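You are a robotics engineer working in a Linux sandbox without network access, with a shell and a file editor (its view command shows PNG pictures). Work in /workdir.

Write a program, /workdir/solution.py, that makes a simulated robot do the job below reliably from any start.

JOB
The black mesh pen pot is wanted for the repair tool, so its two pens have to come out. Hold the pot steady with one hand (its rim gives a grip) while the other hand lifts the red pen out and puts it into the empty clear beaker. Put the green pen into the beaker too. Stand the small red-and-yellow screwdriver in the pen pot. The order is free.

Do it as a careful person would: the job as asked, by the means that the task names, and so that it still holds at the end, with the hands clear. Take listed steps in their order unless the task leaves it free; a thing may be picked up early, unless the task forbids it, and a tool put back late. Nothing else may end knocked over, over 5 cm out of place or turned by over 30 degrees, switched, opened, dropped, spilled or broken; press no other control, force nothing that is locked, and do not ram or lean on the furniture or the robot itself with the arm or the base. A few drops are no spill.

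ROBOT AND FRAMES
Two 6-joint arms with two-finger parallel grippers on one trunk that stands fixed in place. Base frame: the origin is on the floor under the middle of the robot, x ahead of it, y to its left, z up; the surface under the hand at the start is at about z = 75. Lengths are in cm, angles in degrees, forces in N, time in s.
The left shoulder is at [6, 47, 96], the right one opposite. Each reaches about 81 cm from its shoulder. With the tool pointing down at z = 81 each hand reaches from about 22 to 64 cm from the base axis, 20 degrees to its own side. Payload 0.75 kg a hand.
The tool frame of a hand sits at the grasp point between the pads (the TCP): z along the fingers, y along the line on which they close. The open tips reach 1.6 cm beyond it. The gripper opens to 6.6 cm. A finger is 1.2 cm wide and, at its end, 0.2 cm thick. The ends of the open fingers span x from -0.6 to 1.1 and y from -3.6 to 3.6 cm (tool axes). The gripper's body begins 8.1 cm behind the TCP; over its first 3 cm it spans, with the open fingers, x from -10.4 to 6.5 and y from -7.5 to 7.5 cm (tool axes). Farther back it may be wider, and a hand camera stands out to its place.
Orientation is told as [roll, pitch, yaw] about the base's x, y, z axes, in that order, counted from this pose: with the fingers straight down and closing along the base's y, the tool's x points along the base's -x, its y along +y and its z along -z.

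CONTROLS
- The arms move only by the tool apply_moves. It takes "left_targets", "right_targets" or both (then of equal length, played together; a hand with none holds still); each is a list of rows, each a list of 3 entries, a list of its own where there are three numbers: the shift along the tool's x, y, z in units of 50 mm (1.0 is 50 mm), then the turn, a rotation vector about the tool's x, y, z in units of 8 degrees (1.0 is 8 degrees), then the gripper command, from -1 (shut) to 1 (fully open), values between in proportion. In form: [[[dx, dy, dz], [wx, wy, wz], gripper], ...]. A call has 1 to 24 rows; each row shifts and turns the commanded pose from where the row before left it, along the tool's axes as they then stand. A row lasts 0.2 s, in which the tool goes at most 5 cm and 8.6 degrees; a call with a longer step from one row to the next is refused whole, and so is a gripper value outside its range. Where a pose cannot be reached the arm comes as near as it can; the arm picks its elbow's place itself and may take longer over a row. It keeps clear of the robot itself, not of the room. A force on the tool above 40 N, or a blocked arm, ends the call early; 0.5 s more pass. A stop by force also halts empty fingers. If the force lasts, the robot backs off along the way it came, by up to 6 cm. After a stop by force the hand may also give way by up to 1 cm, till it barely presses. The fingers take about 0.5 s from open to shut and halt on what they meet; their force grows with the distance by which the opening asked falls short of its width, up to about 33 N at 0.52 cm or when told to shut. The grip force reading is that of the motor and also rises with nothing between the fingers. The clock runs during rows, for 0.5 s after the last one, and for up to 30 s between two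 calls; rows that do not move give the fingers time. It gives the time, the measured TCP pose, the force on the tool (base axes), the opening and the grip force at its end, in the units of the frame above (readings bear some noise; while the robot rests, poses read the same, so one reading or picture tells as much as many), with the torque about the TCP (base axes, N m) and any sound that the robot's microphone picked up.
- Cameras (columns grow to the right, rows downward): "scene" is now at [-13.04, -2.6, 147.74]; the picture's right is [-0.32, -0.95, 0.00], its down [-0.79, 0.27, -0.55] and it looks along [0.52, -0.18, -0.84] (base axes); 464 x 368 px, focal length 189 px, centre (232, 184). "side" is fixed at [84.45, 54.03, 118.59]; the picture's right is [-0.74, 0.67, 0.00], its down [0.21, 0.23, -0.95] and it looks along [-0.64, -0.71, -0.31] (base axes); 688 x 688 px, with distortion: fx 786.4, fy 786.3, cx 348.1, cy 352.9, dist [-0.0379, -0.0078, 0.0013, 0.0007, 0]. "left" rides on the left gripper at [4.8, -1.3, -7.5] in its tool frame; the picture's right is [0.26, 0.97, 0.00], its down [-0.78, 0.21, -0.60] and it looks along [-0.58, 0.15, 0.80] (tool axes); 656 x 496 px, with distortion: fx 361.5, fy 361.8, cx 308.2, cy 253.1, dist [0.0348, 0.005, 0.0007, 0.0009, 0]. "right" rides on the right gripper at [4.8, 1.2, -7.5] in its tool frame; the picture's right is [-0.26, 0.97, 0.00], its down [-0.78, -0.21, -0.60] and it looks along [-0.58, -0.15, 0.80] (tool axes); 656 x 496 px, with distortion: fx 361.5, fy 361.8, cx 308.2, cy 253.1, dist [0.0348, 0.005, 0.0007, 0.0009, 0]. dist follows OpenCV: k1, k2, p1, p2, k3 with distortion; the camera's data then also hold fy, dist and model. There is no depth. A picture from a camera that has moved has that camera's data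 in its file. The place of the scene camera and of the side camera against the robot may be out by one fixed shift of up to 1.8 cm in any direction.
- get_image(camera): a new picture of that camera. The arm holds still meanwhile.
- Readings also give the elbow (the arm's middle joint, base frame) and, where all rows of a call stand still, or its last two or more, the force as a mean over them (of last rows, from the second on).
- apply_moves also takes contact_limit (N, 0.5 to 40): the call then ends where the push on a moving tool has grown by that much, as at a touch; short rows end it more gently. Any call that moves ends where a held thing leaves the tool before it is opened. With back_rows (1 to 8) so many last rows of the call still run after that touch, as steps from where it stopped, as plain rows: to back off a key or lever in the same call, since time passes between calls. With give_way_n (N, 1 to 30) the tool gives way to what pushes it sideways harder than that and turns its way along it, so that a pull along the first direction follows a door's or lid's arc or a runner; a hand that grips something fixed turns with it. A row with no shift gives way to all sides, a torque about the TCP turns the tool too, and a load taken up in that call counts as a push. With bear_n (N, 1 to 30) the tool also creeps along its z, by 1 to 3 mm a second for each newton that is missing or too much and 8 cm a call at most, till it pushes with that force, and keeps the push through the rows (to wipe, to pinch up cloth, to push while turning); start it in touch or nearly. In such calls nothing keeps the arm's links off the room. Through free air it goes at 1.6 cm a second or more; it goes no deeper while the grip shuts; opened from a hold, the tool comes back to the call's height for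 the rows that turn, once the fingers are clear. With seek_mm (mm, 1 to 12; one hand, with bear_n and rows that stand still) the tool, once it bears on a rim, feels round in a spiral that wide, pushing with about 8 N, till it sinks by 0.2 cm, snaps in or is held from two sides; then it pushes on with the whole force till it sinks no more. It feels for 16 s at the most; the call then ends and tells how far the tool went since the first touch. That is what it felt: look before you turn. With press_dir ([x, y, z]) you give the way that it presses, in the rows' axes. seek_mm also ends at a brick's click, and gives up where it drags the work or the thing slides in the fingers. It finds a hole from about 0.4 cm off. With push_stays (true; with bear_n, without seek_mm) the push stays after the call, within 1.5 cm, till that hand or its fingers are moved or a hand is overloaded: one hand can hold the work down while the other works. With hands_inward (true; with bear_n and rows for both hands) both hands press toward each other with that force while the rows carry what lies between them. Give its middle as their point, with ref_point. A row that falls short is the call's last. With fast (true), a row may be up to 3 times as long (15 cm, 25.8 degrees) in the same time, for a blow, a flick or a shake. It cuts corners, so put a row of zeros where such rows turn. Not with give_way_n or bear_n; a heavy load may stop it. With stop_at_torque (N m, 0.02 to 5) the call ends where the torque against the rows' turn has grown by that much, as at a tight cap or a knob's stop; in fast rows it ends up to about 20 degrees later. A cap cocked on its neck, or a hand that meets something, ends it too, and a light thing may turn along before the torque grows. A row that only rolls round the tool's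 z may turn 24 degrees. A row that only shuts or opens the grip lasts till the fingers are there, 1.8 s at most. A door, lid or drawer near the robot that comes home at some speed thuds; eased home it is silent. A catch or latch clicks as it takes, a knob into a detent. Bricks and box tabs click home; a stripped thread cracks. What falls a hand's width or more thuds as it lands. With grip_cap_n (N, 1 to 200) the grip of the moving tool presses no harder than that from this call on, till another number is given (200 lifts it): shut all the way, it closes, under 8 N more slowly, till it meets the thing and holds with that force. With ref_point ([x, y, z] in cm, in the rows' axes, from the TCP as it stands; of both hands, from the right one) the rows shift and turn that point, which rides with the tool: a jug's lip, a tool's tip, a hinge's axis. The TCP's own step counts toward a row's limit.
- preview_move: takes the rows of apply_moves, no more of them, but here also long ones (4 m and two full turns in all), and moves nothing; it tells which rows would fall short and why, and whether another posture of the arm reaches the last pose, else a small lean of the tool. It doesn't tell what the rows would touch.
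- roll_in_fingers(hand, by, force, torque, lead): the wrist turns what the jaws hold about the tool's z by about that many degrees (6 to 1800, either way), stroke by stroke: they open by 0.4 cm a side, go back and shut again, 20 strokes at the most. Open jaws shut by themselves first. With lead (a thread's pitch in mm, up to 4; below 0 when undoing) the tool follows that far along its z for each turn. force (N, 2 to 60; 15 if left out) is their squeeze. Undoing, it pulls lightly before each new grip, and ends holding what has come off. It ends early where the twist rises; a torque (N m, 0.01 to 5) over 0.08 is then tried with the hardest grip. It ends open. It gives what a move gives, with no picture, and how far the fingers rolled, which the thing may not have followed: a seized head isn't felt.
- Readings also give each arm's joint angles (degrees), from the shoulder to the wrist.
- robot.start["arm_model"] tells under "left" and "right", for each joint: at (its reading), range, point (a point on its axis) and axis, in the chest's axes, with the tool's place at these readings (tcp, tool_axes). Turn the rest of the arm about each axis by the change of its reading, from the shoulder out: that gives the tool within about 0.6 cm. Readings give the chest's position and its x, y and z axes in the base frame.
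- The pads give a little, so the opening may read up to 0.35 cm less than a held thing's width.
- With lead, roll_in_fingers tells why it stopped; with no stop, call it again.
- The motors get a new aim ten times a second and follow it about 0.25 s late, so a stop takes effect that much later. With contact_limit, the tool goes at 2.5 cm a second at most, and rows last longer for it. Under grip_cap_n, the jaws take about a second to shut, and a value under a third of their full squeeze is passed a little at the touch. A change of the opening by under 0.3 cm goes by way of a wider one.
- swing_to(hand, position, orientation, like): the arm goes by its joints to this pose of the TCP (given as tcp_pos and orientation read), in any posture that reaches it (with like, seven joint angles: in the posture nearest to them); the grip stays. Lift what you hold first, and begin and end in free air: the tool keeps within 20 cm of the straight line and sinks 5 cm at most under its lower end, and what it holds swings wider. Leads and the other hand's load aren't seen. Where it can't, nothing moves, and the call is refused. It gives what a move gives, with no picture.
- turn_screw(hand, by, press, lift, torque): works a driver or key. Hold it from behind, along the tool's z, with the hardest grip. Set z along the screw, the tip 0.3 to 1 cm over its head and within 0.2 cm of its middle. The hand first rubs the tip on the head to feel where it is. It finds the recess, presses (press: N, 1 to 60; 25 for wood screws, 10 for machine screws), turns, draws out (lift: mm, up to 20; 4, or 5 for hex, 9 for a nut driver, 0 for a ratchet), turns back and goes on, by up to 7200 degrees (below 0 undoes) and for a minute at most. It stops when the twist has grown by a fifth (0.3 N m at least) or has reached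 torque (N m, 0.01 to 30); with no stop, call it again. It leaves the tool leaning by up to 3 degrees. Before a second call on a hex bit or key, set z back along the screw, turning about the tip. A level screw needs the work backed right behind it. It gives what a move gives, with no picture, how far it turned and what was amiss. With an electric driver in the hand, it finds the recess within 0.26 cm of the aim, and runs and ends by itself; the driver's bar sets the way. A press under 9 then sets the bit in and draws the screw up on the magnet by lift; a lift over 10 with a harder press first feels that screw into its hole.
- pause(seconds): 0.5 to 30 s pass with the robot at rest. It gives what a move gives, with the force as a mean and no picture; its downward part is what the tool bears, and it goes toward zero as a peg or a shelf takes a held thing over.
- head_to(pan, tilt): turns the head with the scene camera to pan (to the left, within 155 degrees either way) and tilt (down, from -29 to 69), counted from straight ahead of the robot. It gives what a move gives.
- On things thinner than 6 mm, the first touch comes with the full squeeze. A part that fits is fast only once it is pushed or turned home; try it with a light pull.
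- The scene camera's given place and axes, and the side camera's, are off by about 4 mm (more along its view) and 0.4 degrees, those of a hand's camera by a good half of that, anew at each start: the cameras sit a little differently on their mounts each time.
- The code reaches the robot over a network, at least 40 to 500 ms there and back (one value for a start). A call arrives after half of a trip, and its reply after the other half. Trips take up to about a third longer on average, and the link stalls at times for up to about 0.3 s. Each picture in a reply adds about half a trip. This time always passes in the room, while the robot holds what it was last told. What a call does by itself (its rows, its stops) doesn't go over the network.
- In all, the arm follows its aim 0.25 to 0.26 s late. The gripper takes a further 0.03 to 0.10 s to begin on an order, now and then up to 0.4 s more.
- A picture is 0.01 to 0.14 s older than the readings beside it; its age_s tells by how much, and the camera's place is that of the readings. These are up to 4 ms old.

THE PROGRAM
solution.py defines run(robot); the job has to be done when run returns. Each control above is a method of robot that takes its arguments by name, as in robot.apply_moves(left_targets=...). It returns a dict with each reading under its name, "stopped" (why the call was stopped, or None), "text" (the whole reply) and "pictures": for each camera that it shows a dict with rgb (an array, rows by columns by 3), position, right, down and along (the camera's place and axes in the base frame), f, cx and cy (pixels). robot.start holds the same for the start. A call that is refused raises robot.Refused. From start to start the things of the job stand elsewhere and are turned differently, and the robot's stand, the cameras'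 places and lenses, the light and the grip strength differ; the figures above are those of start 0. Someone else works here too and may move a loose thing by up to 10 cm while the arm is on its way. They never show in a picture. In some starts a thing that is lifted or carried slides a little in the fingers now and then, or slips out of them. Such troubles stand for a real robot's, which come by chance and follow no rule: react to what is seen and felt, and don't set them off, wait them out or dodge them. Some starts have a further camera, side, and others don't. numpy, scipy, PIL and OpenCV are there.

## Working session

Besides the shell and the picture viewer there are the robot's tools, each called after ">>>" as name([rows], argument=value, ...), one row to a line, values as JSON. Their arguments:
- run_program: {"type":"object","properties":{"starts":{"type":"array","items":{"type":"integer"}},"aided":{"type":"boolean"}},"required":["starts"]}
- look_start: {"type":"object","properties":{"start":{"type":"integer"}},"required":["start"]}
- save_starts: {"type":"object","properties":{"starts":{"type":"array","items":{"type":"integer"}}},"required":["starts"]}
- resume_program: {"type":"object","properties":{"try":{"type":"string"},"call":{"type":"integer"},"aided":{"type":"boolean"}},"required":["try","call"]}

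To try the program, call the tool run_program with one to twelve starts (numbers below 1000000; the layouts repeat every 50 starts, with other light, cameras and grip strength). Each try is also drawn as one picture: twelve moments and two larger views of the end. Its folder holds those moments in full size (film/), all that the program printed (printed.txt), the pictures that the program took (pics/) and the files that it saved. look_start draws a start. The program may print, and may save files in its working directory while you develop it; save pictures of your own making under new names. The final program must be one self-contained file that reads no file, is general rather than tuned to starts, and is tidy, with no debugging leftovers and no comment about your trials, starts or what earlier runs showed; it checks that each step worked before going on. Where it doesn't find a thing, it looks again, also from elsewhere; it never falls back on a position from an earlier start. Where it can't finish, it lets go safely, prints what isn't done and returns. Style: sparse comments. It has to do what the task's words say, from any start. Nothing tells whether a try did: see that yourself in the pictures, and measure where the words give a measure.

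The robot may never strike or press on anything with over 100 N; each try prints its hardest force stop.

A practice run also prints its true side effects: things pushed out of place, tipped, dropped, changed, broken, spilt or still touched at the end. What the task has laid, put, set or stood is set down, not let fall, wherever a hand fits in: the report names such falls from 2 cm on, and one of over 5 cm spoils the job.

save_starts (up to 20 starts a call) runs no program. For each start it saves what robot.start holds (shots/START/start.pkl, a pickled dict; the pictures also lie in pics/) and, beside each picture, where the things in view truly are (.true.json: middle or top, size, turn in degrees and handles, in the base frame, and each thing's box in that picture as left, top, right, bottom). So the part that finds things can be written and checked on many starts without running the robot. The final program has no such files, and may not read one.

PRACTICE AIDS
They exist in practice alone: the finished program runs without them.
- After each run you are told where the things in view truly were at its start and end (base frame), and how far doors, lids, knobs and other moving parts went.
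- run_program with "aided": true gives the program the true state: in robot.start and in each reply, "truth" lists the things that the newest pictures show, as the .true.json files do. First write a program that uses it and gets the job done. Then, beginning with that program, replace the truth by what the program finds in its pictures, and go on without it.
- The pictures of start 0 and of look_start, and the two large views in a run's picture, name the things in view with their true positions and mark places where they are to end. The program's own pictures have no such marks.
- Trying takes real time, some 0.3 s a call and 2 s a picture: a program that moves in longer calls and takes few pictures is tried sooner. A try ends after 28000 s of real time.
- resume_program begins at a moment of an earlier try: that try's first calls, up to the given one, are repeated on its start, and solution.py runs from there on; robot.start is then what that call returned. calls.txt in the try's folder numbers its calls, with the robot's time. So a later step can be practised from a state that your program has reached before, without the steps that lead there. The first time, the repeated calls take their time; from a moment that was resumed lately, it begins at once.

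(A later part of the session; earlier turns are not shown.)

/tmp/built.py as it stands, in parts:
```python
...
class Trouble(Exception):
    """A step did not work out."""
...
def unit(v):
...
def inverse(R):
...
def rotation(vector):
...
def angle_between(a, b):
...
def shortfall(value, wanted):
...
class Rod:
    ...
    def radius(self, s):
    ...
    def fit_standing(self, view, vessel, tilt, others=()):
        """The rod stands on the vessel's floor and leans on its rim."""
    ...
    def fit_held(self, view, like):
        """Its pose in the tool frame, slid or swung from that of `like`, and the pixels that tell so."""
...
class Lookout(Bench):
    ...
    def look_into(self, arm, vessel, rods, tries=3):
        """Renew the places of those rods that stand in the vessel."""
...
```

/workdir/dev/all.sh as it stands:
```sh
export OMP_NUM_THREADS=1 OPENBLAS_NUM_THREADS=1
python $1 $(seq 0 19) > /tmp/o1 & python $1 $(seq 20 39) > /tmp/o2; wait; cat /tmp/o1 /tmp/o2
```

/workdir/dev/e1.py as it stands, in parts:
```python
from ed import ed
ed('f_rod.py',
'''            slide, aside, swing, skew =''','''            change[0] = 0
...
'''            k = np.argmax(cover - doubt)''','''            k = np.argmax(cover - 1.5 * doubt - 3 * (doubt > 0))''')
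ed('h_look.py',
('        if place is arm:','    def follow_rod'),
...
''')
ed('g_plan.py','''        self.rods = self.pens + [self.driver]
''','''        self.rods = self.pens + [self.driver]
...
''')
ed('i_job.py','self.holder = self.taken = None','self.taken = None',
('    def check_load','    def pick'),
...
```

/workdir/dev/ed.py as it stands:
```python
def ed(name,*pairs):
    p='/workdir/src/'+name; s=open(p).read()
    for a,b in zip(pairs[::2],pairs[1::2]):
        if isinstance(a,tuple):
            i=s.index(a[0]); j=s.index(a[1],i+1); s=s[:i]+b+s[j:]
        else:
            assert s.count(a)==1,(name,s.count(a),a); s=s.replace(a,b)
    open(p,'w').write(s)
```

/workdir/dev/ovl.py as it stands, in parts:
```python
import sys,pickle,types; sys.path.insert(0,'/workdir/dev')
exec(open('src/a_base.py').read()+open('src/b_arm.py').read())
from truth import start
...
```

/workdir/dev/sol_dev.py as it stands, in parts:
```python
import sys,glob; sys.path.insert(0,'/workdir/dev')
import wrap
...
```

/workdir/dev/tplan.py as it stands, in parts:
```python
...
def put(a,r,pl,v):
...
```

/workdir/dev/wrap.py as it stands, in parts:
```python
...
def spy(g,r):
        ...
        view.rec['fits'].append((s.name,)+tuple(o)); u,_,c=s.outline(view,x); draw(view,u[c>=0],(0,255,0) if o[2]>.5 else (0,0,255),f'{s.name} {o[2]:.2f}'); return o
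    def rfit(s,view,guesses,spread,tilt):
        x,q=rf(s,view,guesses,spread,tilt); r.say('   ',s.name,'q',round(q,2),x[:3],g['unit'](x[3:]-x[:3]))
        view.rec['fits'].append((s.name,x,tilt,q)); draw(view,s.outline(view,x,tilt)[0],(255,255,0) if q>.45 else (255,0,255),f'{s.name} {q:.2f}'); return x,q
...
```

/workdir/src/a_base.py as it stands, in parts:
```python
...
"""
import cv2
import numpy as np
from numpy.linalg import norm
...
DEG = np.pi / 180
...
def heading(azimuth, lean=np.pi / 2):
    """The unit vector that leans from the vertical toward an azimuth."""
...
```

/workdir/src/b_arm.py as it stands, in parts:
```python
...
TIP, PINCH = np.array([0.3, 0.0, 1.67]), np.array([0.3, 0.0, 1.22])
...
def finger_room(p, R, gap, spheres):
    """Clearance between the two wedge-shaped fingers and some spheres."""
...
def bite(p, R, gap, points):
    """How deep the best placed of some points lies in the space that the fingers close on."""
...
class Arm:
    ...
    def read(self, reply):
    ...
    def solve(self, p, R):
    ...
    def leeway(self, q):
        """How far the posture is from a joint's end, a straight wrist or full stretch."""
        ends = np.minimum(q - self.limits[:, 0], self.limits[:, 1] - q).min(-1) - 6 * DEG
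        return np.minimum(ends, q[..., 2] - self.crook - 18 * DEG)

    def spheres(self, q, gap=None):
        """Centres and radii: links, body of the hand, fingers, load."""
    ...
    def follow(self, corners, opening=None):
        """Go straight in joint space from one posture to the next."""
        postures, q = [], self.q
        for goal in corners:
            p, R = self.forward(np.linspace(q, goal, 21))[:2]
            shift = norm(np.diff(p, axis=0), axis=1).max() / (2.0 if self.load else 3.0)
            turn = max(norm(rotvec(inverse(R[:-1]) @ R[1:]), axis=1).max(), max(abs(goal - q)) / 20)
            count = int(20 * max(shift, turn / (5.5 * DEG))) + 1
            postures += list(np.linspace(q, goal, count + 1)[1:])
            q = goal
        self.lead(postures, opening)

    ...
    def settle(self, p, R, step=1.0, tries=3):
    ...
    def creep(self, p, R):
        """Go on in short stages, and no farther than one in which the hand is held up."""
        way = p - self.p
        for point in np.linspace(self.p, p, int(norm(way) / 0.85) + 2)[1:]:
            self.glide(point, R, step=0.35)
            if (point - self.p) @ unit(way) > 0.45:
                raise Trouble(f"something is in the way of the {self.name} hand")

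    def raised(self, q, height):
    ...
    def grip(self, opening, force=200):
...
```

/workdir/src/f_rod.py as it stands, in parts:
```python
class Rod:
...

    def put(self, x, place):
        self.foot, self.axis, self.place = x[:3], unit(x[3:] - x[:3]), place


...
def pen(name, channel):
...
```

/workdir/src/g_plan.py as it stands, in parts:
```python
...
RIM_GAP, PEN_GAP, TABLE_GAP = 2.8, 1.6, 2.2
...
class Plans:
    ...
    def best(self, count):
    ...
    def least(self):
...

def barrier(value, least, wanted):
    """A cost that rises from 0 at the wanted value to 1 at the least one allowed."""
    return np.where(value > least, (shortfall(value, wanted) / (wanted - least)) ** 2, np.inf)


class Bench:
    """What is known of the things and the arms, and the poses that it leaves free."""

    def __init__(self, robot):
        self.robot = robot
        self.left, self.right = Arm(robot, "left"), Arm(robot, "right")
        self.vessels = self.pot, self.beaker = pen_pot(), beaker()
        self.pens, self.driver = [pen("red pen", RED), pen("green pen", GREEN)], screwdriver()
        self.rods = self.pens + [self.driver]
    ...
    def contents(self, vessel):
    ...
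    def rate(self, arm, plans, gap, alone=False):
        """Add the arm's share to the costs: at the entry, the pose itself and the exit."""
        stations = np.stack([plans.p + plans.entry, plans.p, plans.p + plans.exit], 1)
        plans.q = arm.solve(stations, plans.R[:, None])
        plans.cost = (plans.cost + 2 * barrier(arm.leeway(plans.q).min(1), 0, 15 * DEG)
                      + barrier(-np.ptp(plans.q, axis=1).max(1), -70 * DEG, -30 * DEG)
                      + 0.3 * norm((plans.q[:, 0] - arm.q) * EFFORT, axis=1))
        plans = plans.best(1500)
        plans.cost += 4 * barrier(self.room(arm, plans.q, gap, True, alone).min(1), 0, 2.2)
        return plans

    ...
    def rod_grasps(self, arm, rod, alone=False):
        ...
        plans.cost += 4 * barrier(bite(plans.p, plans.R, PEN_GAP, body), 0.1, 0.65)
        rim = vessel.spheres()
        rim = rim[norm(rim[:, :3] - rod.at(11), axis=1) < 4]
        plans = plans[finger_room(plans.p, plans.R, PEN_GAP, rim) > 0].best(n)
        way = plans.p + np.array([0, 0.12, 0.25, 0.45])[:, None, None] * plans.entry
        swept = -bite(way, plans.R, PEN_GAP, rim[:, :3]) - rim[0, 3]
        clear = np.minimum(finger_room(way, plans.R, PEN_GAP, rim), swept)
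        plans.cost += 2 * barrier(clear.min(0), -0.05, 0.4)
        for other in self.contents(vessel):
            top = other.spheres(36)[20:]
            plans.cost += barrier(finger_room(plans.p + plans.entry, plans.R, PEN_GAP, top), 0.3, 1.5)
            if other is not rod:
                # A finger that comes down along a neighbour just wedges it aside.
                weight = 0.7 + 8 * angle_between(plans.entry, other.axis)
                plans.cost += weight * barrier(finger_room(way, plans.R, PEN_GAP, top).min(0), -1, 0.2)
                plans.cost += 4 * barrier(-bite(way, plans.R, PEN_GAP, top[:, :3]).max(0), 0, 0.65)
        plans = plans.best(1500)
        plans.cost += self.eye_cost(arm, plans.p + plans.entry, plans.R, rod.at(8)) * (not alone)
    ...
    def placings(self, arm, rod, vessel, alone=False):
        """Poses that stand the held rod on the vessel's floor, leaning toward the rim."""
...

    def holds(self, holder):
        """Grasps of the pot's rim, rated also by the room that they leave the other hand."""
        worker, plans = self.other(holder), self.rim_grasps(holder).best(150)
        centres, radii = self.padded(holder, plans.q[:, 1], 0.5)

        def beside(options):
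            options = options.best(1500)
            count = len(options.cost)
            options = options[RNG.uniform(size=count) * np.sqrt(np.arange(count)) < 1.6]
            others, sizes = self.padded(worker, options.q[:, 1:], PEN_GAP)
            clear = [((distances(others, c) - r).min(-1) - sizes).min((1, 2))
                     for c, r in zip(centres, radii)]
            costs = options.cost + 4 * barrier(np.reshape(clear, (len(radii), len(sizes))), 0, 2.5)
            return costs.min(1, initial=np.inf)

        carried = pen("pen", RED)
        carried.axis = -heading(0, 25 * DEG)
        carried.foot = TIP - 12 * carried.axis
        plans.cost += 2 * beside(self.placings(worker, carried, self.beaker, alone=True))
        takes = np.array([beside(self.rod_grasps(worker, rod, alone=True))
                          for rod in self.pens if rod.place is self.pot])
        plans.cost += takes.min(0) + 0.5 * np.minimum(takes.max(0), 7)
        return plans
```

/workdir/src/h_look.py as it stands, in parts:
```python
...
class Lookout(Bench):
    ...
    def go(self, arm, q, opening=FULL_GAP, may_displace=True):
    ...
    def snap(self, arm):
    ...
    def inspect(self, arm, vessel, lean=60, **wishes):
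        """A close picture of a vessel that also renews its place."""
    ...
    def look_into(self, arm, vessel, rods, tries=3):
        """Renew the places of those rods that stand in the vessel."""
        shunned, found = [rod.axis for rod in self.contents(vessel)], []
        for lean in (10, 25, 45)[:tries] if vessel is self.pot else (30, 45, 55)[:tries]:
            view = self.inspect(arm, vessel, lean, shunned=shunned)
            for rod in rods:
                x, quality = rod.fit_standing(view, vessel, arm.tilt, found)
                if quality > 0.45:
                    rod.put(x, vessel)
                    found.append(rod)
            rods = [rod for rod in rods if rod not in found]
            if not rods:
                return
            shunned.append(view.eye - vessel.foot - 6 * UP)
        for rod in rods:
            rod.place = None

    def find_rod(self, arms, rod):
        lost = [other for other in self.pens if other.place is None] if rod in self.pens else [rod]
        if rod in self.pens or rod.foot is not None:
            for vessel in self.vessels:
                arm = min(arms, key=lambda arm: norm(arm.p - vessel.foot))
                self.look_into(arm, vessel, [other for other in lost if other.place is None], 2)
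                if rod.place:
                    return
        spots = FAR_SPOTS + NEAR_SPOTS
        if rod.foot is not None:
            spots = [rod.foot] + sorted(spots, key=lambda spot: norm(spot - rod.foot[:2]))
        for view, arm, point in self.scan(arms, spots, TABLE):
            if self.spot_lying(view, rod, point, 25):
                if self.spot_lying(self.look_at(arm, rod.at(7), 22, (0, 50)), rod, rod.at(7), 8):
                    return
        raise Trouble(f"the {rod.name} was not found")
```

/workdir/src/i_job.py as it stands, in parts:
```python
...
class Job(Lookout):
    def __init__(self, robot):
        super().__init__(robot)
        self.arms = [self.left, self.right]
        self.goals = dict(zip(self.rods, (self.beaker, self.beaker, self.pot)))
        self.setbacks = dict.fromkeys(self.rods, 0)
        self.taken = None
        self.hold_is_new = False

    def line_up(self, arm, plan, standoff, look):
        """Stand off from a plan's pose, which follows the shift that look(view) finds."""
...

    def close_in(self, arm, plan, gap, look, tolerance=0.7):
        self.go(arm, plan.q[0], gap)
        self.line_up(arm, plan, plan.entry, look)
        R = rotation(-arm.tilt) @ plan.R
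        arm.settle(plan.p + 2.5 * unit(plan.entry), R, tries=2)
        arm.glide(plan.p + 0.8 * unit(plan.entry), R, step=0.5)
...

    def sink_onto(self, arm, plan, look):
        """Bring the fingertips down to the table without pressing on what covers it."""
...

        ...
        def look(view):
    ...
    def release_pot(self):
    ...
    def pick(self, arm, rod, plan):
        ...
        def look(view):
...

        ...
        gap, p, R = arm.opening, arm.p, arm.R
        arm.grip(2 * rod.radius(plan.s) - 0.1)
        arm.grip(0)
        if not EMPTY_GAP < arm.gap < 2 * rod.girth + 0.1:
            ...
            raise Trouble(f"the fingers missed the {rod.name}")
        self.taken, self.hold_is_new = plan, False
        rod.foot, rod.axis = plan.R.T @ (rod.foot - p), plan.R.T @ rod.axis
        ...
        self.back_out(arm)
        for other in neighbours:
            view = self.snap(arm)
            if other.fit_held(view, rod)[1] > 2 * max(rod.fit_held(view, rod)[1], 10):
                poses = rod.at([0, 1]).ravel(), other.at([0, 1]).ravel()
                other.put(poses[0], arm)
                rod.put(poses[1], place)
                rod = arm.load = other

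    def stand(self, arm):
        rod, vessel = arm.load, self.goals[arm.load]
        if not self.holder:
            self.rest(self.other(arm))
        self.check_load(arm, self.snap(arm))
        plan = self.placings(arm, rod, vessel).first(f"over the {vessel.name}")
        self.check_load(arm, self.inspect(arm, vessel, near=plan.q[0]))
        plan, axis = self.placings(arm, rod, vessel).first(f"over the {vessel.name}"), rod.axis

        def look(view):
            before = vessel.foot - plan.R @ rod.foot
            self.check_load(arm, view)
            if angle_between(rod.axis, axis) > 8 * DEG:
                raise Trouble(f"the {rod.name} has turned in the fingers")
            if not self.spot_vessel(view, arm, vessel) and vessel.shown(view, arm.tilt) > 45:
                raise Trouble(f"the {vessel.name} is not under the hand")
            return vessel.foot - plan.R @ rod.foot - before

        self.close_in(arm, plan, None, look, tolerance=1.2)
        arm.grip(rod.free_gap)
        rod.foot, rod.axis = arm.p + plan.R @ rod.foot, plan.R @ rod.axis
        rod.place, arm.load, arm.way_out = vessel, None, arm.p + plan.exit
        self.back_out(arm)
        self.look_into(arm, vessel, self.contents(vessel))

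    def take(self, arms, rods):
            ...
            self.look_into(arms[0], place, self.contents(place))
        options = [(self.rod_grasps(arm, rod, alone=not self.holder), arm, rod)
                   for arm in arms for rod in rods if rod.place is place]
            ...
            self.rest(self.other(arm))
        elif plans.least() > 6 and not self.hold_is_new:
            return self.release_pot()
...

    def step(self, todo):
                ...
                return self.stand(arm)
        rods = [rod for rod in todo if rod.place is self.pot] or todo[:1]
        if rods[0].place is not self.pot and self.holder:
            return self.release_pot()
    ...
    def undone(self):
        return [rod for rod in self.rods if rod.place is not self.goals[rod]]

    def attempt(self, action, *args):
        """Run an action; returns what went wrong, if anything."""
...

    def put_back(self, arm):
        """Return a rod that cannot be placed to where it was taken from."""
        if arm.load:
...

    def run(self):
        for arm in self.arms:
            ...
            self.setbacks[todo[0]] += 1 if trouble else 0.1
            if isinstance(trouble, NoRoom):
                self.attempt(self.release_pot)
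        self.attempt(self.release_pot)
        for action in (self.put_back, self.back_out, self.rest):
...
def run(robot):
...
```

```bash
cd /workdir/dev; cat > /tmp/e.py <<'E'
import sys; sys.path.insert(0,'/workdir/dev')
from ed import ed
ed('h_look.py',
('        shunned, found = [rod.axis for','    def find_rod'),'''        shunned, best = [rod.axis for rod in self.contents(vessel)], dict.fromkeys(rods, 0)
        for lean in (10, 25, 45)[:tries] if vessel is self.pot else (30, 45, 55)[:tries]:
            view = self.inspect(arm, vessel, lean, shunned=shunned)
            for rod in rods:
                sure = [other for other in rods if other is not rod and best[other] > 0.55]
                x, quality = rod.fit_standing(view, vessel, arm.tilt, sure)
                if quality > max(best[rod], 0.42):
                    rod.put(x, vessel)
                    best[rod] = quality
            if all(quality > 0.55 for quality in best.values()):
                return
            shunned.append(view.eye - vessel.foot - 6 * UP)
        for rod in rods:
            rod.place = vessel if best[rod] else None

''')
ed('g_plan.py',
('def barrier(','class Bench'),'''def penalty(value, poor, wanted):
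    """A cost that rises from 0 at the wanted value through 1 at the poor one."""
    return (shortfall(value, wanted) / (wanted - poor)) ** 2


def barrier(value, least, wanted):
    return np.where(value > least, penalty(value, least, wanted), np.inf)


''',
('        for other in self.contents(vessel):\n            top','        plans = plans.best(1500)\n        plans.cost += self.eye'),
'''        ends = TIP + [[x, y * (PEN_GAP / 2 + 0.12), 0] for x in (-0.4, 0, 0.4) for y in (-1, 1)]
        ends = plans.p[:, None] + ends @ inverse(plans.R)
        for other in self.contents(vessel):
            top = other.spheres(36)[20:]
            plans.cost += barrier(finger_room(plans.p + plans.entry, plans.R, PEN_GAP, top), 0.3, 1.5)
            passing = norm(np.cross(other.at(other.length) - ends, unit(plans.entry)[:, None]), axis=2)
            plans.cost += 8 * penalty(passing.min(1), 0, 0.8)
            if other is not rod:
                # A finger that comes down along a neighbour just wedges it aside.
                weight = 0.7 + 8 * angle_between(plans.entry, other.axis)
                plans.cost += weight * penalty(finger_room(way, plans.R, PEN_GAP, top).min(0), -1, 0.2)
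                plans.cost += 4 * penalty(-bite(way, plans.R, PEN_GAP, top[:, :3]).max(0), 0, 0.65)
''')
ed('b_arm.py','q[..., 2] - self.crook - 18 * DEG)','(q[..., 2] - self.crook - 18 * DEG) / 2)')
ed('i_job.py',
('    def close_in(','    def sink_onto'),'''    def close_in(self, arm, plan, gap, look):
        self.go(arm, plan.q[0], gap)
        self.line_up(arm, plan, plan.entry, look)
        arm.settle(plan.p + 3 * unit(plan.entry), rotation(-arm.tilt) @ plan.R, tries=2)
        if gap == PEN_GAP:
            plan.p = plan.p + look(self.snap(arm))
            arm.settle(plan.p + 3 * unit(plan.entry), arm.R, tries=2)
        arm.creep(plan.p, arm.R)

''',
'''        self.close_in(arm, plan, None, look, tolerance=1.2)
''','''        self.close_in(arm, plan, None, look)
''',
'''        arm.grip(2 * rod.radius(plan.s) - 0.1)
''','',
)
E
python /tmp/e.py; grep -n "tolerance" ../src/*.py; grep -h "glide" ../runs/016_start*/trace.txt | wc -l; for s in 3 4 5 6; do grep -B3 "grip [a-z]* [12]\.[0-9]* gap" ../runs/016_start$s/trace.txt | grep -B3 "grip [a-z]* \(1.9\|2.64\)" | cut -c1-130; done
```

```text
208
55       glide left [33.8  22.72 91.21] err [ 0.03  0.12 -0.04] F [9.9, -16.0, -2.3] gap 0.84
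56       glide left [33.68 22.95 89.53] err [-0.06 -0.02  0.12] F [2.5, -2.6, 6.0] gap 0.84
57       glide left [33.62 23.06 88.74] err [-0.1  -0.08 -0.13] F [-0.4, -0.3, 6.2] gap 0.84
58       grip left 1.9 gap 1.92 0.1
--
84       glide left [31.73 25.71 91.25] err [-0.15 -0.06 -0.11] F [13.7, -7.2, -0.7] gap 0.78
85       glide left [31.76 25.72 89.55] err [-0.02 -0.02  0.06] F [3.1, -0.9, 7.9] gap 0.78
86       glide left [31.78 25.72 88.75] err [ 0.04 -0.13  0.32] F [-3.0, 0.7, 10.5] gap 0.78
87       grip left 1.9 gap 1.89 0.1
--
123       glide right [ 24.34 -10.67  87.57] err [ 0.15 -0.18  0.14] F [10.9, 10.4, -5.4] gap 1.12
124       glide right [ 24.9  -10.95  85.99] err [-0.03  0.09 -0.1 ] F [-9.8, -8.4, 4.4] gap 1.12
125       glide right [ 25.17 -11.08  85.25] err [-0.05 -0.03  0.06] F [2.7, 2.4, 4.9] gap 1.12
126       grip right 2.64 gap 2.64 0.0
84       glide right [32.05 12.36 90.5 ] err [-0.25 -0.13 -0.28] F [14.4, 22.0, -4.5] gap 0.78
85       glide right [31.83 12.9  88.9 ] err [0.26 0.08 0.6 ] F [-2.3, -4.2, 4.3] gap 0.78
86       glide right [31.72 13.15 88.15] err [ 0.18 -0.2   0.36] F [-7.6, -12.8, 5.7] gap 0.78
87       grip right 1.9 gap 1.89 0.0
--
122       glide right [29.65 13.28 91.56] err [ 0.07 -0.03 -0.07] F [3.1, 6.7, 6.0] gap 0.78
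123       glide right [29.58 13.49 89.88] err [0.02 0.07 0.23] F [2.9, 4.7, 6.4] gap 0.78
124       glide right [29.55 13.59 89.09] err [ 0.06  0.01 -0.04] F [2.9, 5.0, 7.7] gap 0.78
125       grip right 1.9 gap 1.89 0.2
--
158       glide right [26.61 -6.71 88.  ] err [ 0.05 -0.   -0.02] F [3.1, 3.5, 5.8] gap 1.08
159       glide right [26.75 -7.29 86.41] err [-0.01  0.01 -0.03] F [1.9, 2.7, 6.7] gap 1.08
160       glide right [26.81 -7.57 85.66] err [-0.03 -0.01  0.03] F [0.0, 1.5, 4.9] gap 1.08
161       grip right 2.64 gap 2.69 0.0
77       glide right [36.38 13.63 90.48] err [ 0.08  0.03 -0.1 ] F [-10.9, -23.5, -0.4] gap 0.78
78       glide right [36.55 14.01 88.83] err [-0.03  0.   -0.12] F [-3.6, -7.2, 4.0] gap 0.78
79       glide right [36.63 14.19 88.05] err [-0.03  0.09  0.09] F [-12.6, -25.6, 0.8] gap 0.78
80       grip right 1.9 gap 1.89 0.1
--
103       glide right [34.96 14.58 90.99] err [-0.12  0.01 -0.09] F [-14.7, -29.2, -2.0] gap 0.7
104       glide right [35.22 14.97 89.36] err [ 0.08  0.   -0.01] F [-14.5, -28.8, -1.0] gap 0.7
105       glide right [35.35 15.15 88.59] err [-0.07  0.08 -0.05] F [-8.2, -16.2, 1.4] gap 0.7
106       grip right 1.9 gap 1.89 0.1
--
176       glide right [28.62 -9.67 87.35] err [ 0.04 -0.03 -0.03] F [-0.6, 2.0, 3.3] gap 1.08
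177       glide right [29.15 -9.91 85.76] err [-0.05 -0.03  0.01] F [0.4, -0.3, 3.9] gap 1.08
178       glide right [ 29.4  -10.03  85.01] err [ 0.04  0.03 -0.04] F [-14.0, -10.9, 3.6] gap 1.08
179       grip right 2.64 gap 2.67 0.1
49       glide left [26.5   6.87 91.37] err [-0.06 -0.05 -0.21] F [10.1, -19.6, -1.6] gap 0.75
50       glide left [26.07  6.72 89.74] err [ 0.02 -0.02  0.32] F [1.5, -2.5, 5.5] gap 0.75
51       glide left [25.87  6.65 88.97] err [0.09 0.12 0.03] F [1.4, -2.1, 8.8] gap 0.75
52       grip left 1.9 gap 1.86 0.0
--
81       glide left [23.79  8.05 91.71] err [-0.1   0.03 -0.22] F [7.8, -13.7, -1.5] gap 0.75
82       glide left [23.83  8.01 90.01] err [ 0.13 -0.12  0.17] F [0.1, -1.7, 7.0] gap 0.75
83       glide left [23.85  8.   89.21] err [ 0.04 -0.01  0.1 ] F [2.8, -1.6, 8.8] gap 0.75
84       grip left 1.9 gap 1.86 0.1
--
119       glide right [ 26.31 -16.31  87.73] err [-0.09 -0.13  0.04] F [-11.1, -8.3, 4.2] gap 1.1
120       glide right [ 26.97 -16.41  86.17] err [ 0.1   0.03 -0.03] F [-10.8, -9.2, 3.7] gap 1.1
121       glide right [ 27.27 -16.46  85.43] err [-0.    0.03 -0.05] F [-7.9, -7.1, 4.3] gap 1.1
122       grip right 2.64 gap 2.61 0.0
```

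```bash
cd /workdir/dev; cat > /tmp/e.py <<'E'
import sys; sys.path.insert(0,'/workdir/dev')
from ed import ed
ed('b_arm.py',
'''            if (point - self.p) @ unit(way) > 0.45:
                raise Trouble(f"something is in the way of the {self.name} hand")
''','''            if (point - self.p) @ unit(way) > (0.65 if self.load else 0.45):
                break
''',
'''            count = int(20 * max(shift, turn / (5.5 * DEG))) + 1
''','''            # Near full stretch, the joints' friction reads as a large force.
            stretched = min(q[2], goal[2]) - self.crook < 32 * DEG
            count = int(20 * max(shift, turn / (5.5 * DEG)) * (1 + stretched)) + 1
''')
ed('i_job.py',
'''        arm.creep(plan.p, arm.R)
''','''        arm.creep(plan.p, arm.R)
        if norm(plan.p - arm.p) > (1.2 if arm.load else 0.6):
            raise Trouble(f"something is in the way of the {arm.name} hand")
''',
'''        self.taken = None
''','''        self.unconfirmed = set()
        self.taken = None
''',
('        for other in neighbours:\n','    def stand('),'''        for other in neighbours:
            self.tell_apart(arm, arm.load, other)

    def tell_apart(self, arm, rod, other):
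        """See whether the fingers have lifted the rod, its neighbour or both."""
        view = self.snap(arm)
        own, foreign = (which.fit_held(view, rod)[1] for which in (rod, other))
        if min(own, foreign) > 25:
            self.put_back(arm)
            raise Trouble(f"the {other.name} came along with the {rod.name}")
        if foreign > 2 * max(own, 10):
            held, left = rod.at([0, 1]).ravel(), other.at([0, 1]).ravel()
            rod.put(left, other.place)
            other.put(held, arm)
            arm.load = other

    def put_back(self, arm):
        """Return the held rod to where it was taken from."""
        if arm.load:
            p, R, lift = self.taken
            self.go(arm, arm.solve(p + lift, R))
            arm.creep(p + 0.4 * UP, R)
            if norm(p - arm.p) < 5:
                self.let_go(arm, R, None, 5 * unit(lift))

    @staticmethod
    def let_go(arm, R, place, way_out):
        rod = arm.load
        arm.grip(rod.free_gap)
        rod.foot, rod.axis = arm.p + R @ rod.foot, R @ rod.axis
        rod.place, arm.load, arm.way_out = place, None, arm.p + way_out

''',
'self.taken, self.hold_is_new = plan, False','self.taken, self.hold_is_new = (p, R, plan.exit), False',
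('        arm.grip(rod.free_gap)\n        rod.foot, rod.axis = arm.p + plan.R','        options = [(self.rod_grasps'),
'''        self.let_go(arm, plan.R, vessel, plan.exit)
        self.unconfirmed.add(rod)

    def confirm(self, arms, vessel):
        arm = min(arms, key=lambda arm: norm(arm.p - vessel.foot))
        self.look_into(arm, vessel, self.contents(vessel))
        self.unconfirmed.clear()

    def take(self, arms, rods):
        place = rods[0].place
        if place is not ON_TABLE:
            lost = [rod for rod in self.pens if rod.place is None]
            self.look_into(arms[0], place, self.contents(place) + lost)
''',
'''        rods = [rod for rod in todo if rod.place is self.pot] or todo[:1]
''','''        for rod in todo:
            if rod.place is self.goals[rod]:
                return self.confirm(free, rod.place)
        rods = [rod for rod in todo if rod.place is self.pot] or todo[:1]
''',
'''        return [rod for rod in self.rods if rod.place is not self.goals[rod]]
''','''        return [rod for rod in self.rods
                if rod.place is not self.goals[rod] or rod in self.unconfirmed]
''',
('''    def put_back(self, arm):
        """Return a rod that cannot''','    def run(self)'),'')
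E
python /tmp/e.py; T=1 sh all.sh tplan.py 2>&1 | cut -c1-150 | sort -n | head -50
```

```text
 0 [23. -2.] az 169 Hr 4.5 | r 6.0 sl26 pv6 s12.1 e24 tw11 rm2.8 P0.6 | g 1.8 sl29 pv4 s12.1 e25 tw1 rm2.6 P1.8 | SD 0.7 P1.1 t6
 1 [29.  2.] az  71 Hr 4.2 | r 6.7 sl56 pv23 s12.1 e16 tw5 rm4.4 P0.6 | g 1.9 sl24 pv14 s12.2 e13 tw40 rm3.5 P1.5 | SD 0.7 P1.3 t6
 2 [27. -8.] az 139 Hr 4.4 | r 5.6 sl29 pv29 s12.2 e5 tw58 rm2.2 P0.6 | g 2.0 sl23 pv11 s12.2 e15 tw22 rm2.5 P1.8 | SD 0.6 P1.1 t6
 3 [ 25. -11.] az 117 Hr 4.5 | g 5.5 sl36 pv28 s12.2 e4 tw74 rm3.5 P0.6 | r 1.9 sl24 pv9 s12.2 e0 tw10 rm3.0 P1.7 | SD 0.7 P0.9 t5
 4 [27. -6.] az -82 Hl 8.0 | r 7.4 sl56 pv24 s12.2 e15 tw19 rm2.4 P0.9 | g 2.3 sl52 pv18 s12.2 e16 tw0 rm1.8 P3.3 | SD 0.7 P1.1 t6
 5 [ 30. -10.] az  17 Hl 7.9 | r 5.4 sl27 pv22 s12.2 e5 tw55 rm2.0 P1.3 | g 2.0 sl17 pv16 s12.2 e0 tw2 rm2.3 P6.6 | SD 0.6 P1.0 t5
 6 [ 28. -16.] az  72 Hr 4.9 | r 6.4 sl57 pv23 s12.0 e16 tw0 rm3.6 P0.6 | g 2.1 sl49 pv15 s12.2 e25 tw5 rm3.5 P1.6 | SD 0.7 P1.1 t4
 7 [ 28. -14.] az -69 Hl 7.8 | g 5.1 sl22 pv25 s12.2 e12 tw43 rm2.1 P1.2 | r 1.7 sl13 pv20 s12.2 e16 tw12 rm2.2 P4.0 | SD 0.7 P1.4 t6
 8 [24. -5.] az -61 Hl 4.9 | r 6.8 sl58 pv24 s12.1 e16 tw7 rm4.6 P0.8 | g 2.0 sl20 pv13 s12.2 e0 tw3 rm1.7 P3.6 | SD 0.6 P0.9 t7
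 9 [30. -1.] az 154 Hr 4.5 | r 6.4 sl26 pv19 s12.1 e15 tw52 rm2.9 P0.6 | g 1.5 sl19 pv15 s12.2 e0 tw15 rm2.3 P1.5 | SD 0.7 P1.2 t7
10 [26. -4.] az  64 Hr 4.2 | g 5.4 sl20 pv22 s12.2 e20 tw37 rm2.7 P0.5 | r 1.5 sl22 pv11 s12.2 e16 tw5 rm2.8 P1.7 | SD 0.6 P1.1 t5
11 [25.  3.] az 118 Hr 5.0 | r 6.0 sl30 pv24 s12.2 e4 tw63 rm2.9 P0.6 | g 3.8 sl19 pv-14 s12.2 e9 tw0 rm1.9 P1.7 | SD 0.6 P1.0 t6
12 [27. -9.] az 135 Hr 4.7 | r 6.6 sl30 pv20 s12.2 e7 tw64 rm3.3 P0.6 | g 1.8 sl25 pv8 s12.2 e9 tw6 rm3.2 P1.8 | SD 0.6 P1.3 t5
13 [30.  6.] az -90 Hl 7.9 | r 6.0 sl15 pv21 s12.2 e23 tw22 rm2.3 P2.4 | g 2.3 sl16 pv21 s12.2 e24 tw22 rm1.6 P8.1 | SD 0.8 P1.3 t5
14 [ 27. -17.] az -29 Hl 5.3 | r 6.4 sl43 pv23 s12.2 e0 tw81 rm3.1 P0.8 | g 2.0 sl14 pv22 s12.1 e9 tw17 rm1.8 P2.5 | SD 0.6 P1.0 t7
15 [25.  2.] az-105 Hl 5.5 | g 5.3 sl34 pv23 s12.2 e7 tw73 rm3.3 P0.7 | r 1.9 sl17 pv16 s12.2 e9 tw14 rm2.0 P3.3 | SD 0.5 P1.0 t6
16 [ 26. -11.] az 157 Hr 4.4 | r 6.0 sl52 pv18 s12.2 e16 tw15 rm2.1 P0.7 | g 2.0 sl23 pv11 s12.2 e24 tw19 rm2.0 P1.8 | SD 0.6 P1.3 t5
17 [ 27. -15.] az-160 Hl 8.1 | r 5.9 sl42 pv8 s12.1 e25 tw4 rm2.8 P3.6 | g 2.0 sl16 pv19 s12.1 e16 tw18 rm1.6 P5.4 | SD 0.9 P1.6 t6
18 [27. -9.] az-169 Hr 5.6 | r 6.5 sl29 pv29 s12.2 e14 tw57 rm3.1 P0.7 | g 2.6 sl24 pv25 s12.2 e11 tw48 rm2.9 P1.8 | SD 0.7 P1.0 t6
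19 [32. -5.] az  78 Hr 4.0 | r 5.8 sl22 pv11 s12.0 e25 tw6 rm2.4 P0.5 | g 1.5 sl23 pv11 s12.2 e23 tw22 rm3.0 P1.7 | SD 0.6 P1.0 t6
20 [ 28. -18.] az -67 Hl 6.6 | r 6.2 sl31 pv22 s12.1 e7 tw66 rm1.8 P1.1 | g 1.8 sl17 pv16 s12.2 e16 tw6 rm1.8 P3.1 | SD 0.7 P1.1 t6
21 [32.  3.] az -59 Hl 6.1 | r 6.5 sl32 pv22 s12.2 e9 tw69 rm3.5 P1.3 | g 2.3 sl42 pv8 s12.1 e16 tw12 rm1.9 LETGO !!! no free pose place t5
22 [35. -3.] az -64 Hr 11.9 | g 11.4 sl61 pv-84 s12.2 e18 tw44 rm1.4 P1.6 |Hr 15.3 | r 7.4 sl54 pv-77 s12.1 e6 tw43 rm1.4 P2.9 | SD 0.8 P0.9 t8
23 [ 27. -14.] az -12 Hr 9.9 | g 11.8 sl58 pv73 s12.1 e14 tw56 rm0.6 P1.1 |Hr 11.6 | r 5.0 sl58 pv60 s12.2 e2 tw75 rm1.9 P2.4 | SD 0.8 P0.9 t8
24 [25. -8.] az -52 Hl 5.8 | g 5.0 sl29 pv24 s12.2 e13 tw60 rm2.3 P0.8 | r 1.5 sl22 pv11 s12.2 e9 tw4 rm1.9 P2.6 | SD 0.6 P1.0 t7
25 [ 24. -14.] az  46 Hr 5.4 | g 5.1 sl37 pv30 s12.2 e7 tw73 rm3.3 P0.7 | r 2.6 sl56 pv23 s12.2 e16 tw9 rm2.8 P1.8 | SD 0.7 P1.3 t5
26 [ 32. -14.] az  97 Hr 4.4 | r 6.6 sl37 pv19 s12.2 e0 tw84 rm2.7 P0.6 | g 2.1 sl23 pv13 s12.1 e0 tw32 rm3.0 P1.8 | SD 0.7 P0.9 t5
27 [ 31. -14.] az 102 Hr 4.3 | r 5.5 sl35 pv22 s12.2 e3 tw78 rm2.6 P0.6 | g 2.0 sl17 pv20 s12.2 e0 tw26 rm2.1 P1.8 | SD 0.7 P1.5 t5
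28 [ 36. -16.] az-112 Hr 11.3 | r 13.3 sl62 pv80 s11.9 e5 tw52 rm0.6 P1.4 |Hl 27.1 | g 2.2 sl19 pv14 s12.1 e25 tw1 rm1.7 LETGO P3.7 | SD 0.6 P0.9 t8
29 [26. -6.] az  -6 Hl 5.9 | r 6.3 sl41 pv26 s12.2 e0 tw88 rm2.0 P0.5 | g 1.7 sl24 pv9 s12.2 e16 tw7 rm1.9 P1.6 | SD 0.6 P1.1 t7
30 [26. -4.] az-123 Hl 6.2 | g 5.6 sl28 pv23 s12.2 e9 tw57 rm3.1 P1.3 | r 2.7 sl31 pv12 s12.2 e9 tw70 rm3.6 P3.9 | SD 1.0 P1.5 t7
31 [ 27. -13.] az 160 Hr 5.0 | r 4.9 sl32 pv24 s12.2 e9 tw68 rm3.2 P0.7 | g 2.0 sl28 pv5 s12.2 e25 tw4 rm3.0 P1.8 | SD 0.5 P1.0 t5
32 [32.  5.] az -11 Hr 6.5 | g 6.6 sl31 pv32 s12.2 e8 tw58 rm2.1 P0.8 | r 2.8 sl11 pv27 s12.1 e15 tw19 rm1.7 P1.9 | SD 0.7 P1.0 t6
33 [32. -7.] az-111 Hr 8.9 | r 8.6 sl57 pv72 s12.1 e14 tw57 rm2.3 P0.9 |Hl 17.8 | g 3.8 sl35 pv13 s12.2 e1 tw85 rm1.3 P5.2 | SD 0.7 P0.9 t10
34 [28. -3.] az   6 Hr 6.6 | g 6.5 sl27 pv26 s12.2 e9 tw55 rm3.3 P0.6 | r 2.7 sl19 pv27 s12.1 e7 tw35 rm2.6 P1.8 | SD 0.8 P1.0 t6
35 [ 28. -10.] az-132 Hr 8.6 | r 8.6 sl58 pv62 s12.1 e7 tw74 rm1.4 P0.7 | g 4.4 sl46 pv51 s12.2 e3 tw67 rm2.6 P1.9 | SD 0.7 P1.0 t6
36 [ 24. -16.] az-163 Hl 7.5 | r 6.4 sl20 pv21 s12.1 e20 tw36 rm2.8 P1.6 | g 1.7 sl8 pv26 s12.2 e9 tw7 rm2.1 P5.6 | SD 0.8 P1.1 t6
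37 [29. -3.] az-101 Hl 8.7 | r 5.9 sl26 pv24 s12.2 e10 tw53 rm3.9 P1.9 | g 2.1 sl22 pv13 s12.2 e0 tw22 rm3.8 LETGO P2.7 | SD 0.7 P1.2 t7
38 [25.  6.] az -91 Hr 9.3 | r 8.5 sl49 pv44 s12.2 e4 tw80 rm1.2 P0.9 |Hr 11.8 | g 4.9 sl54 pv76 s12.2 e18 tw45 rm1.8 P3.0 | SD 0.7 P0.9 t8
39 [ 31. -18.] az -10 Hl 10.1 | r 6.1 sl38 pv26 s12.1 e2 tw81 rm3.6 P1.2 | g 1.6 sl17 pv15 s12.1 e9 tw4 rm2.8 P7.3 | SD 0.8 P1.1 t5
```

```bash
cd /workdir/dev; cat > /tmp/e.py <<'E'
import sys; sys.path.insert(0,'/workdir/dev')
from ed import ed
ed('f_rod.py',
'''    def put(self, x, place):''','''    def carried(self, pivot):
        """A copy of the rod as it would sit in the fingers."""
        rod = copy(self)
        rod.axis = -heading(0, pivot)
        rod.foot = PINCH - self.grips[1] * rod.axis
        return rod

    def put(self, x, place):''')
ed('a_base.py','import cv2\n','from copy import copy\n\nimport cv2\n')
ed('g_plan.py',
'''        carried = pen("pen", RED)
        carried.axis = -heading(0, 25 * DEG)
        carried.foot = TIP - 12 * carried.axis
''','''        carried = self.pens[0].carried(25 * DEG)
''',
'''    def holds(self, holder):''','''    def transfers(self, arm, rod, vessel, alone):
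        """Grasps of a rod, rated also by how well it can then be stood in the vessel."""
        plans = self.rod_grasps(arm, rod, alone)
        pivots = np.array([-90, -50, -15, 5, 20, 35, 60, 90]) * DEG
        costs = [self.placings(arm, rod.carried(pivot), vessel, alone).least() for pivot in pivots]
        plans.cost += 0.7 * np.interp(plans.pivot, pivots, np.minimum(costs, 15))
        return plans

    def holds(self, holder):''')
ed('i_job.py',
'self.rod_grasps(arm, rod, alone=not self.holder), arm, rod)','self.transfers(arm, rod, self.goals[rod], not self.holder), arm, rod)',
'plans.least() > 6 and','plans.least() > 8.5 and',
'''            if isinstance(trouble, NoRoom):
                self.attempt(self.release_pot)
''','''            if isinstance(trouble, NoRoom):
                self.attempt(self.make_room)
''',
'''    def run(self):''','''    def make_room(self):
        if self.holder:
            return self.release_pot()
        for arm in self.arms:
            self.put_back(arm)

    def run(self):''')
E
python /tmp/e.py; cat tplan.py all.sh
```

```text
from data import *
from truth import start,truth
import os
g=wrap.load(sorted(glob.glob('/workdir/src/[a-g]_*.py'))); globals().update(g)
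import time
TOUCHING=int(os.environ.get('T',0))
def setq(a,q): a.q=q; a.p,a.R=a.forward(q)[:2]
def touch(B):
    a,b=B.pens; m=(a.at(11.2)+b.at(11.2))/2; d=unit(a.at(11.2)-b.at(11.2)); o=unit((m-B.pot.foot)*[1,1,0]); m=m+o*(3.12-norm((m-B.pot.foot)[:2]))
    a.axis=unit(m+.46*d-a.foot); b.axis=unit(m-.46*d-b.foot)
def bench(s):
    st=start(s); T=truth(s); B=Bench(types.SimpleNamespace(start=st))
    for a in(B.left,B.right): calibrate(a,st['pictures'][a.name])
    for v,n in((B.pot,'pen pot'),(B.beaker,'lab beaker')): v.foot=np.r_[true(T,n)[0]['centre'][:2],75]
    pens=true(T,'pen'); a=ax(pens[0]); pens.sort(key=lambda t:np.cross(a,t['centre'])[2])
    for r,t in zip(B.pens,pens): r.axis=ax(t); r.foot=t['centre']-7.1*r.axis; r.place=B.pot
    t=true(T,'red screwdriver')[0]; r=B.driver; r.axis=ax(t); r.foot=t['centre']-5.1*r.axis; r.place='table'
    if TOUCHING==2: touch(B)
    return B
def take(a,r,pl):
    r.foot,r.axis=pl.R.T@(r.foot-pl.p),pl.R.T@r.axis; r.place=a; a.load=r; setq(a,pl.q[2]); a.gap=1
def put(a,r,pl,v):
    r.foot,r.axis=pl.p+pl.R@r.foot,pl.R@r.axis; r.place=v; a.load=None; setq(a,pl.q[2])
    d=unit(r.axis*[1,1,0]); r.foot=v.foot-2.6*d+.5*UP; r.axis=unit(5.2*d+9*UP)
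sl=lambda pl:int(angle_between(pl.R[:,2],-UP)/DEG)
pv=lambda r:int(np.arctan2(-r.axis[0],-r.axis[2])/DEG)
if __name__=='__main__':
  for s in map(int,sys.argv[1:]) if sys.argv[1:] else range(40):
    B=bench(s); L,Rr=B.left,B.right; t0=time.time(); o=f'{s:2d} {B.pot.foot[:2].round()} az{np.arctan2(*B.pens[0].axis[1::-1])/DEG:4.0f} '
    try:
        H=None
        while B.contents(B.pot):
            if H:
                r=B.contents(B.pot)[0]; pl=B.rod_grasps(W,r)
            if not H or pl.least()>6:
                for a,k in((L,-1),(Rr,1)): setq(a,np.array([20*k,-8,88,0,92,20*k])*DEG)
                h,H=min(((B.holds(a),a) for a in(Rr,L)),key=lambda e:e[0].least()); h=h.first('hold'); W=B.other(H)
                B.route(H,h.q[0],2.8); setq(H,h.q[1]); H.gap=.5; o+='H%s %.1f |'%(H.name[0],h.cost)
                if TOUCHING==1 and len(B.contents(B.pot))==2: touch(B)
                pl,r=min(((B.rod_grasps(W,r),r) for r in B.contents(B.pot)),key=lambda e:e[0].least()+(e[1].name[0]=='g'))
            pl=pl.first('pen'); B.route(W,pl.q[0],1.6); e=int(angle_between(pl.entry,r.axis)/DEG); tw=int(np.arccos(abs(pl.R[:,1]@unit(np.cross(UP,r.axis))))/DEG)
            rm=B.room(W,pl.q,PEN_GAP,True).min(); take(W,r,pl); o+=' %s %.1f sl%d pv%d s%.1f e%d tw%d rm%.1f'%(r.name[0],pl.cost,sl(pl),pv(r),pl.s,e,tw,rm)
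            pl=B.placings(W,r,B.beaker)
            if pl.least()>9:
                k=1 if H is Rr else -1; setq(H,np.array([20*k,-8,88,0,92,20*k])*DEG); H=None; pl=B.placings(W,r,B.beaker); o+=' LETGO'
            pl=pl.first('place'); B.route(W,pl.q[0],1); put(W,r,pl,B.beaker); o+=' P%.1f |'%(pl.cost)
        setq(L,np.array([-10,-5,85,0,90,-10])*DEG); r=B.driver
        pl=B.rod_grasps(Rr,r).first('sd'); take(Rr,r,pl); o+=' SD %.1f'%(pl.cost)
        pl=B.placings(Rr,r,B.pot).first('sdplace'); o+=' P%.1f'%(pl.cost)
    except Trouble as e: o+=' !!! '+str(e)
    print(o,'t%.0f'%(time.time()-t0),flush=True)
export OMP_NUM_THREADS=1 OPENBLAS_NUM_THREADS=1
python $1 $(seq 0 19) > /tmp/o1 & python $1 $(seq 20 39) > /tmp/o2; wait; cat /tmp/o1 /tmp/o2
```

>>> run_program(starts=[4], aided=true)

```text
start 4: the program ran to its end; ended at 19 s after 11 calls; force stops 0; side effects: none; picture: runs/019_start4/film.png
truly, at the start (base frame, cm): pen pot middle [26.8, -6.3, 79.9], turned -83.0 degrees; pen middle [26.1, -7.2, 81.4], turned -82.0 degrees; beaker top [30.6, 15.4, 75.4], turned -26.0 degrees; pen middle [27.9, -6.9, 81.4], turned -86.0 degrees; red screwdriver middle [53.1, -12.2, 75.7], turned -151.0 degrees; pen pot top [26.8, -6.3, 75.4], turned -83.0 degrees; lab beaker middle [30.4, 15.5, 79.7], turned -26.0 degrees; pair of tweezers middle [43.2, -19.9, 75.5], turned -134.0 degrees; tweezer leg middle [42.8, -21.1, 75.5], turned to -0.0 degrees (shut 0.0, open 4.0); thumb stick middle [42.6, -2.0, 78.2], turned to -0.0 degrees (shut 0.0, open 20.0); ribbon cable middle [45.4, -4.3, 77.7], turned to 0.1 degrees (shut 0.0, open 50.0); ribbon loop middle [47.1, -5.3, 78.1], turned to -0.0 degrees (shut 0.0, open 50.0); flex contact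 pad middle [49.6, -7.7, 78.3], turned to 1.5 degrees (shut 0.0, open 50.0); swivel cap middle [47.9, -15.1, 75.8], turned to -0.0 degrees (shut 0.0, open 360.0); worn battery pack middle [41.8, -4.4, 75.3], turned -34.0 degrees; inner frame middle [49.3, -19.3, 75.7], turned -123.0 degrees
truly, at the end (base frame, cm): pen pot middle [26.8, -6.3, 79.9], turned -83.0 degrees; pen middle [26.1, -7.2, 81.4], turned -82.0 degrees; beaker top [30.6, 15.4, 75.4], turned -26.0 degrees; pen middle [27.9, -6.9, 81.4], turned -86.0 degrees; red screwdriver middle [53.1, -12.2, 75.7], turned -151.0 degrees; pen pot top [26.8, -6.3, 75.4], turned -83.0 degrees; thumb stick middle [42.6, -2.0, 78.2], turned to -0.0 degrees (shut 0.0, open 20.0); worn battery pack middle [41.8, -4.4, 75.3], turned -34.0 degrees; ribbon cable middle [45.4, -4.3, 77.7], turned to 0.1 degrees (shut 0.0, open 50.0); lab beaker middle [30.4, 15.5, 79.7], turned -26.0 degrees; ribbon loop middle [47.1, -5.3, 78.1], turned to -0.0 degrees (shut 0.0, open 50.0); opened gamepad middle [46.6, -1.7, 76.6], turned -90.0 degrees; thumb stick middle [48.7, 1.1, 78.3], turned to -0.0 degrees (shut 0.0, open 20.0); flex contact pad middle [49.6, -7.7, 78.3], turned to 1.5 degrees (shut 0.0, open 50.0); key board middle [50.6, -4.1, 77.2], turned -90.0 degrees; flex tail middle [52.3, -2.4, 78.4], turned to -0.0 degrees (shut 0.0, open 50.0)
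truly, parts that move: tweezer leg turns from 0 (shut) to 4 (open) degrees: -0 at the start, -0 to -0 on the way, -0 at the end; thumb stick turns from 0 (shut) to 20 (open) degrees: -0 at the start, -0 to -0 on the way, -0 at the end; ribbon cable turns from 0 (shut) to 50 (open) degrees: 0.1 at the start, 0.1 to 0.1 on the way, 0.1 at the end; ribbon loop turns from 0 (shut) to 50 (open) degrees: -0 at the start, -0 to -0 on the way, -0 at the end; flex contact pad turns from 0 (shut) to 50 (open) degrees: 1.5 at the start, 1.5 to 1.5 on the way, 1.5 at the end; swivel cap turns from 0 (shut) to 360 (open) degrees: -0 at the start, -0 to -0 on the way, -0 at the end; thumb stick turns from 0 (shut) to 20 (open) degrees: -0 at the start, -0 to -0 on the way, -0 at the end; thumb stick turns from 0 (shut) to 20 (open) degrees: -0 at the start, -0 to -0 on the way, -0 at the end
CRASH TypeError('spy.<locals>.rfit() takes 5 positional arguments but 6 were given')
```

```bash
cd /workdir/dev; sed -i 's/def rfit(s,view,guesses,spread,tilt):/def rfit(s,view,guesses,spread,tilt,*a):/; s/x,q=rf(s,view,guesses,spread,tilt);/x,q=rf(s,view,guesses,spread,tilt,*a);/' wrap.py
cat > sumr.py <<'E'
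import sys,glob,re
for d in sorted(glob.glob('/workdir/runs/%s*'%sys.argv[1]),key=lambda d:int(d.split('start')[1])):
    print('==',d.split('/')[-1]); L=open(d+'/trace.txt').read().split('\n'); o=[]
    for l in L:
        w=l.split()
        if len(w)<2: continue
        if w[1]=='pick': o.append('%s pick %s'%(w[0],' '.join(w[2:]).replace(' pen','').replace('cost ','c').replace('pivot ','pv')))
        elif w[1]=='close_in' and 'pivot' not in l: o.append('%s>%s%s'%(w[0],w[2][0],w[4]))
        elif w[1]=='grip' and w[3]=='0': o.append('gap%s/%s'%(w[5],w[6]))
        elif w[1]=='PRINT': o.append('\n  !!%s %s\n '%(w[0],re.sub(r'stopped in row \d+ \(\w+ hand\): ','',' '.join(w[2:]))[:75]) if 'Done' not in l else 'DONE')
        elif w[1] in('put_back','find_rod'): o.append('%s %s'%(w[0],w[1]))
        elif 'Traceback' in l: o.append('CRASH')
    print(' ',' | '.join(o))
E
```

```text
(no output)
```

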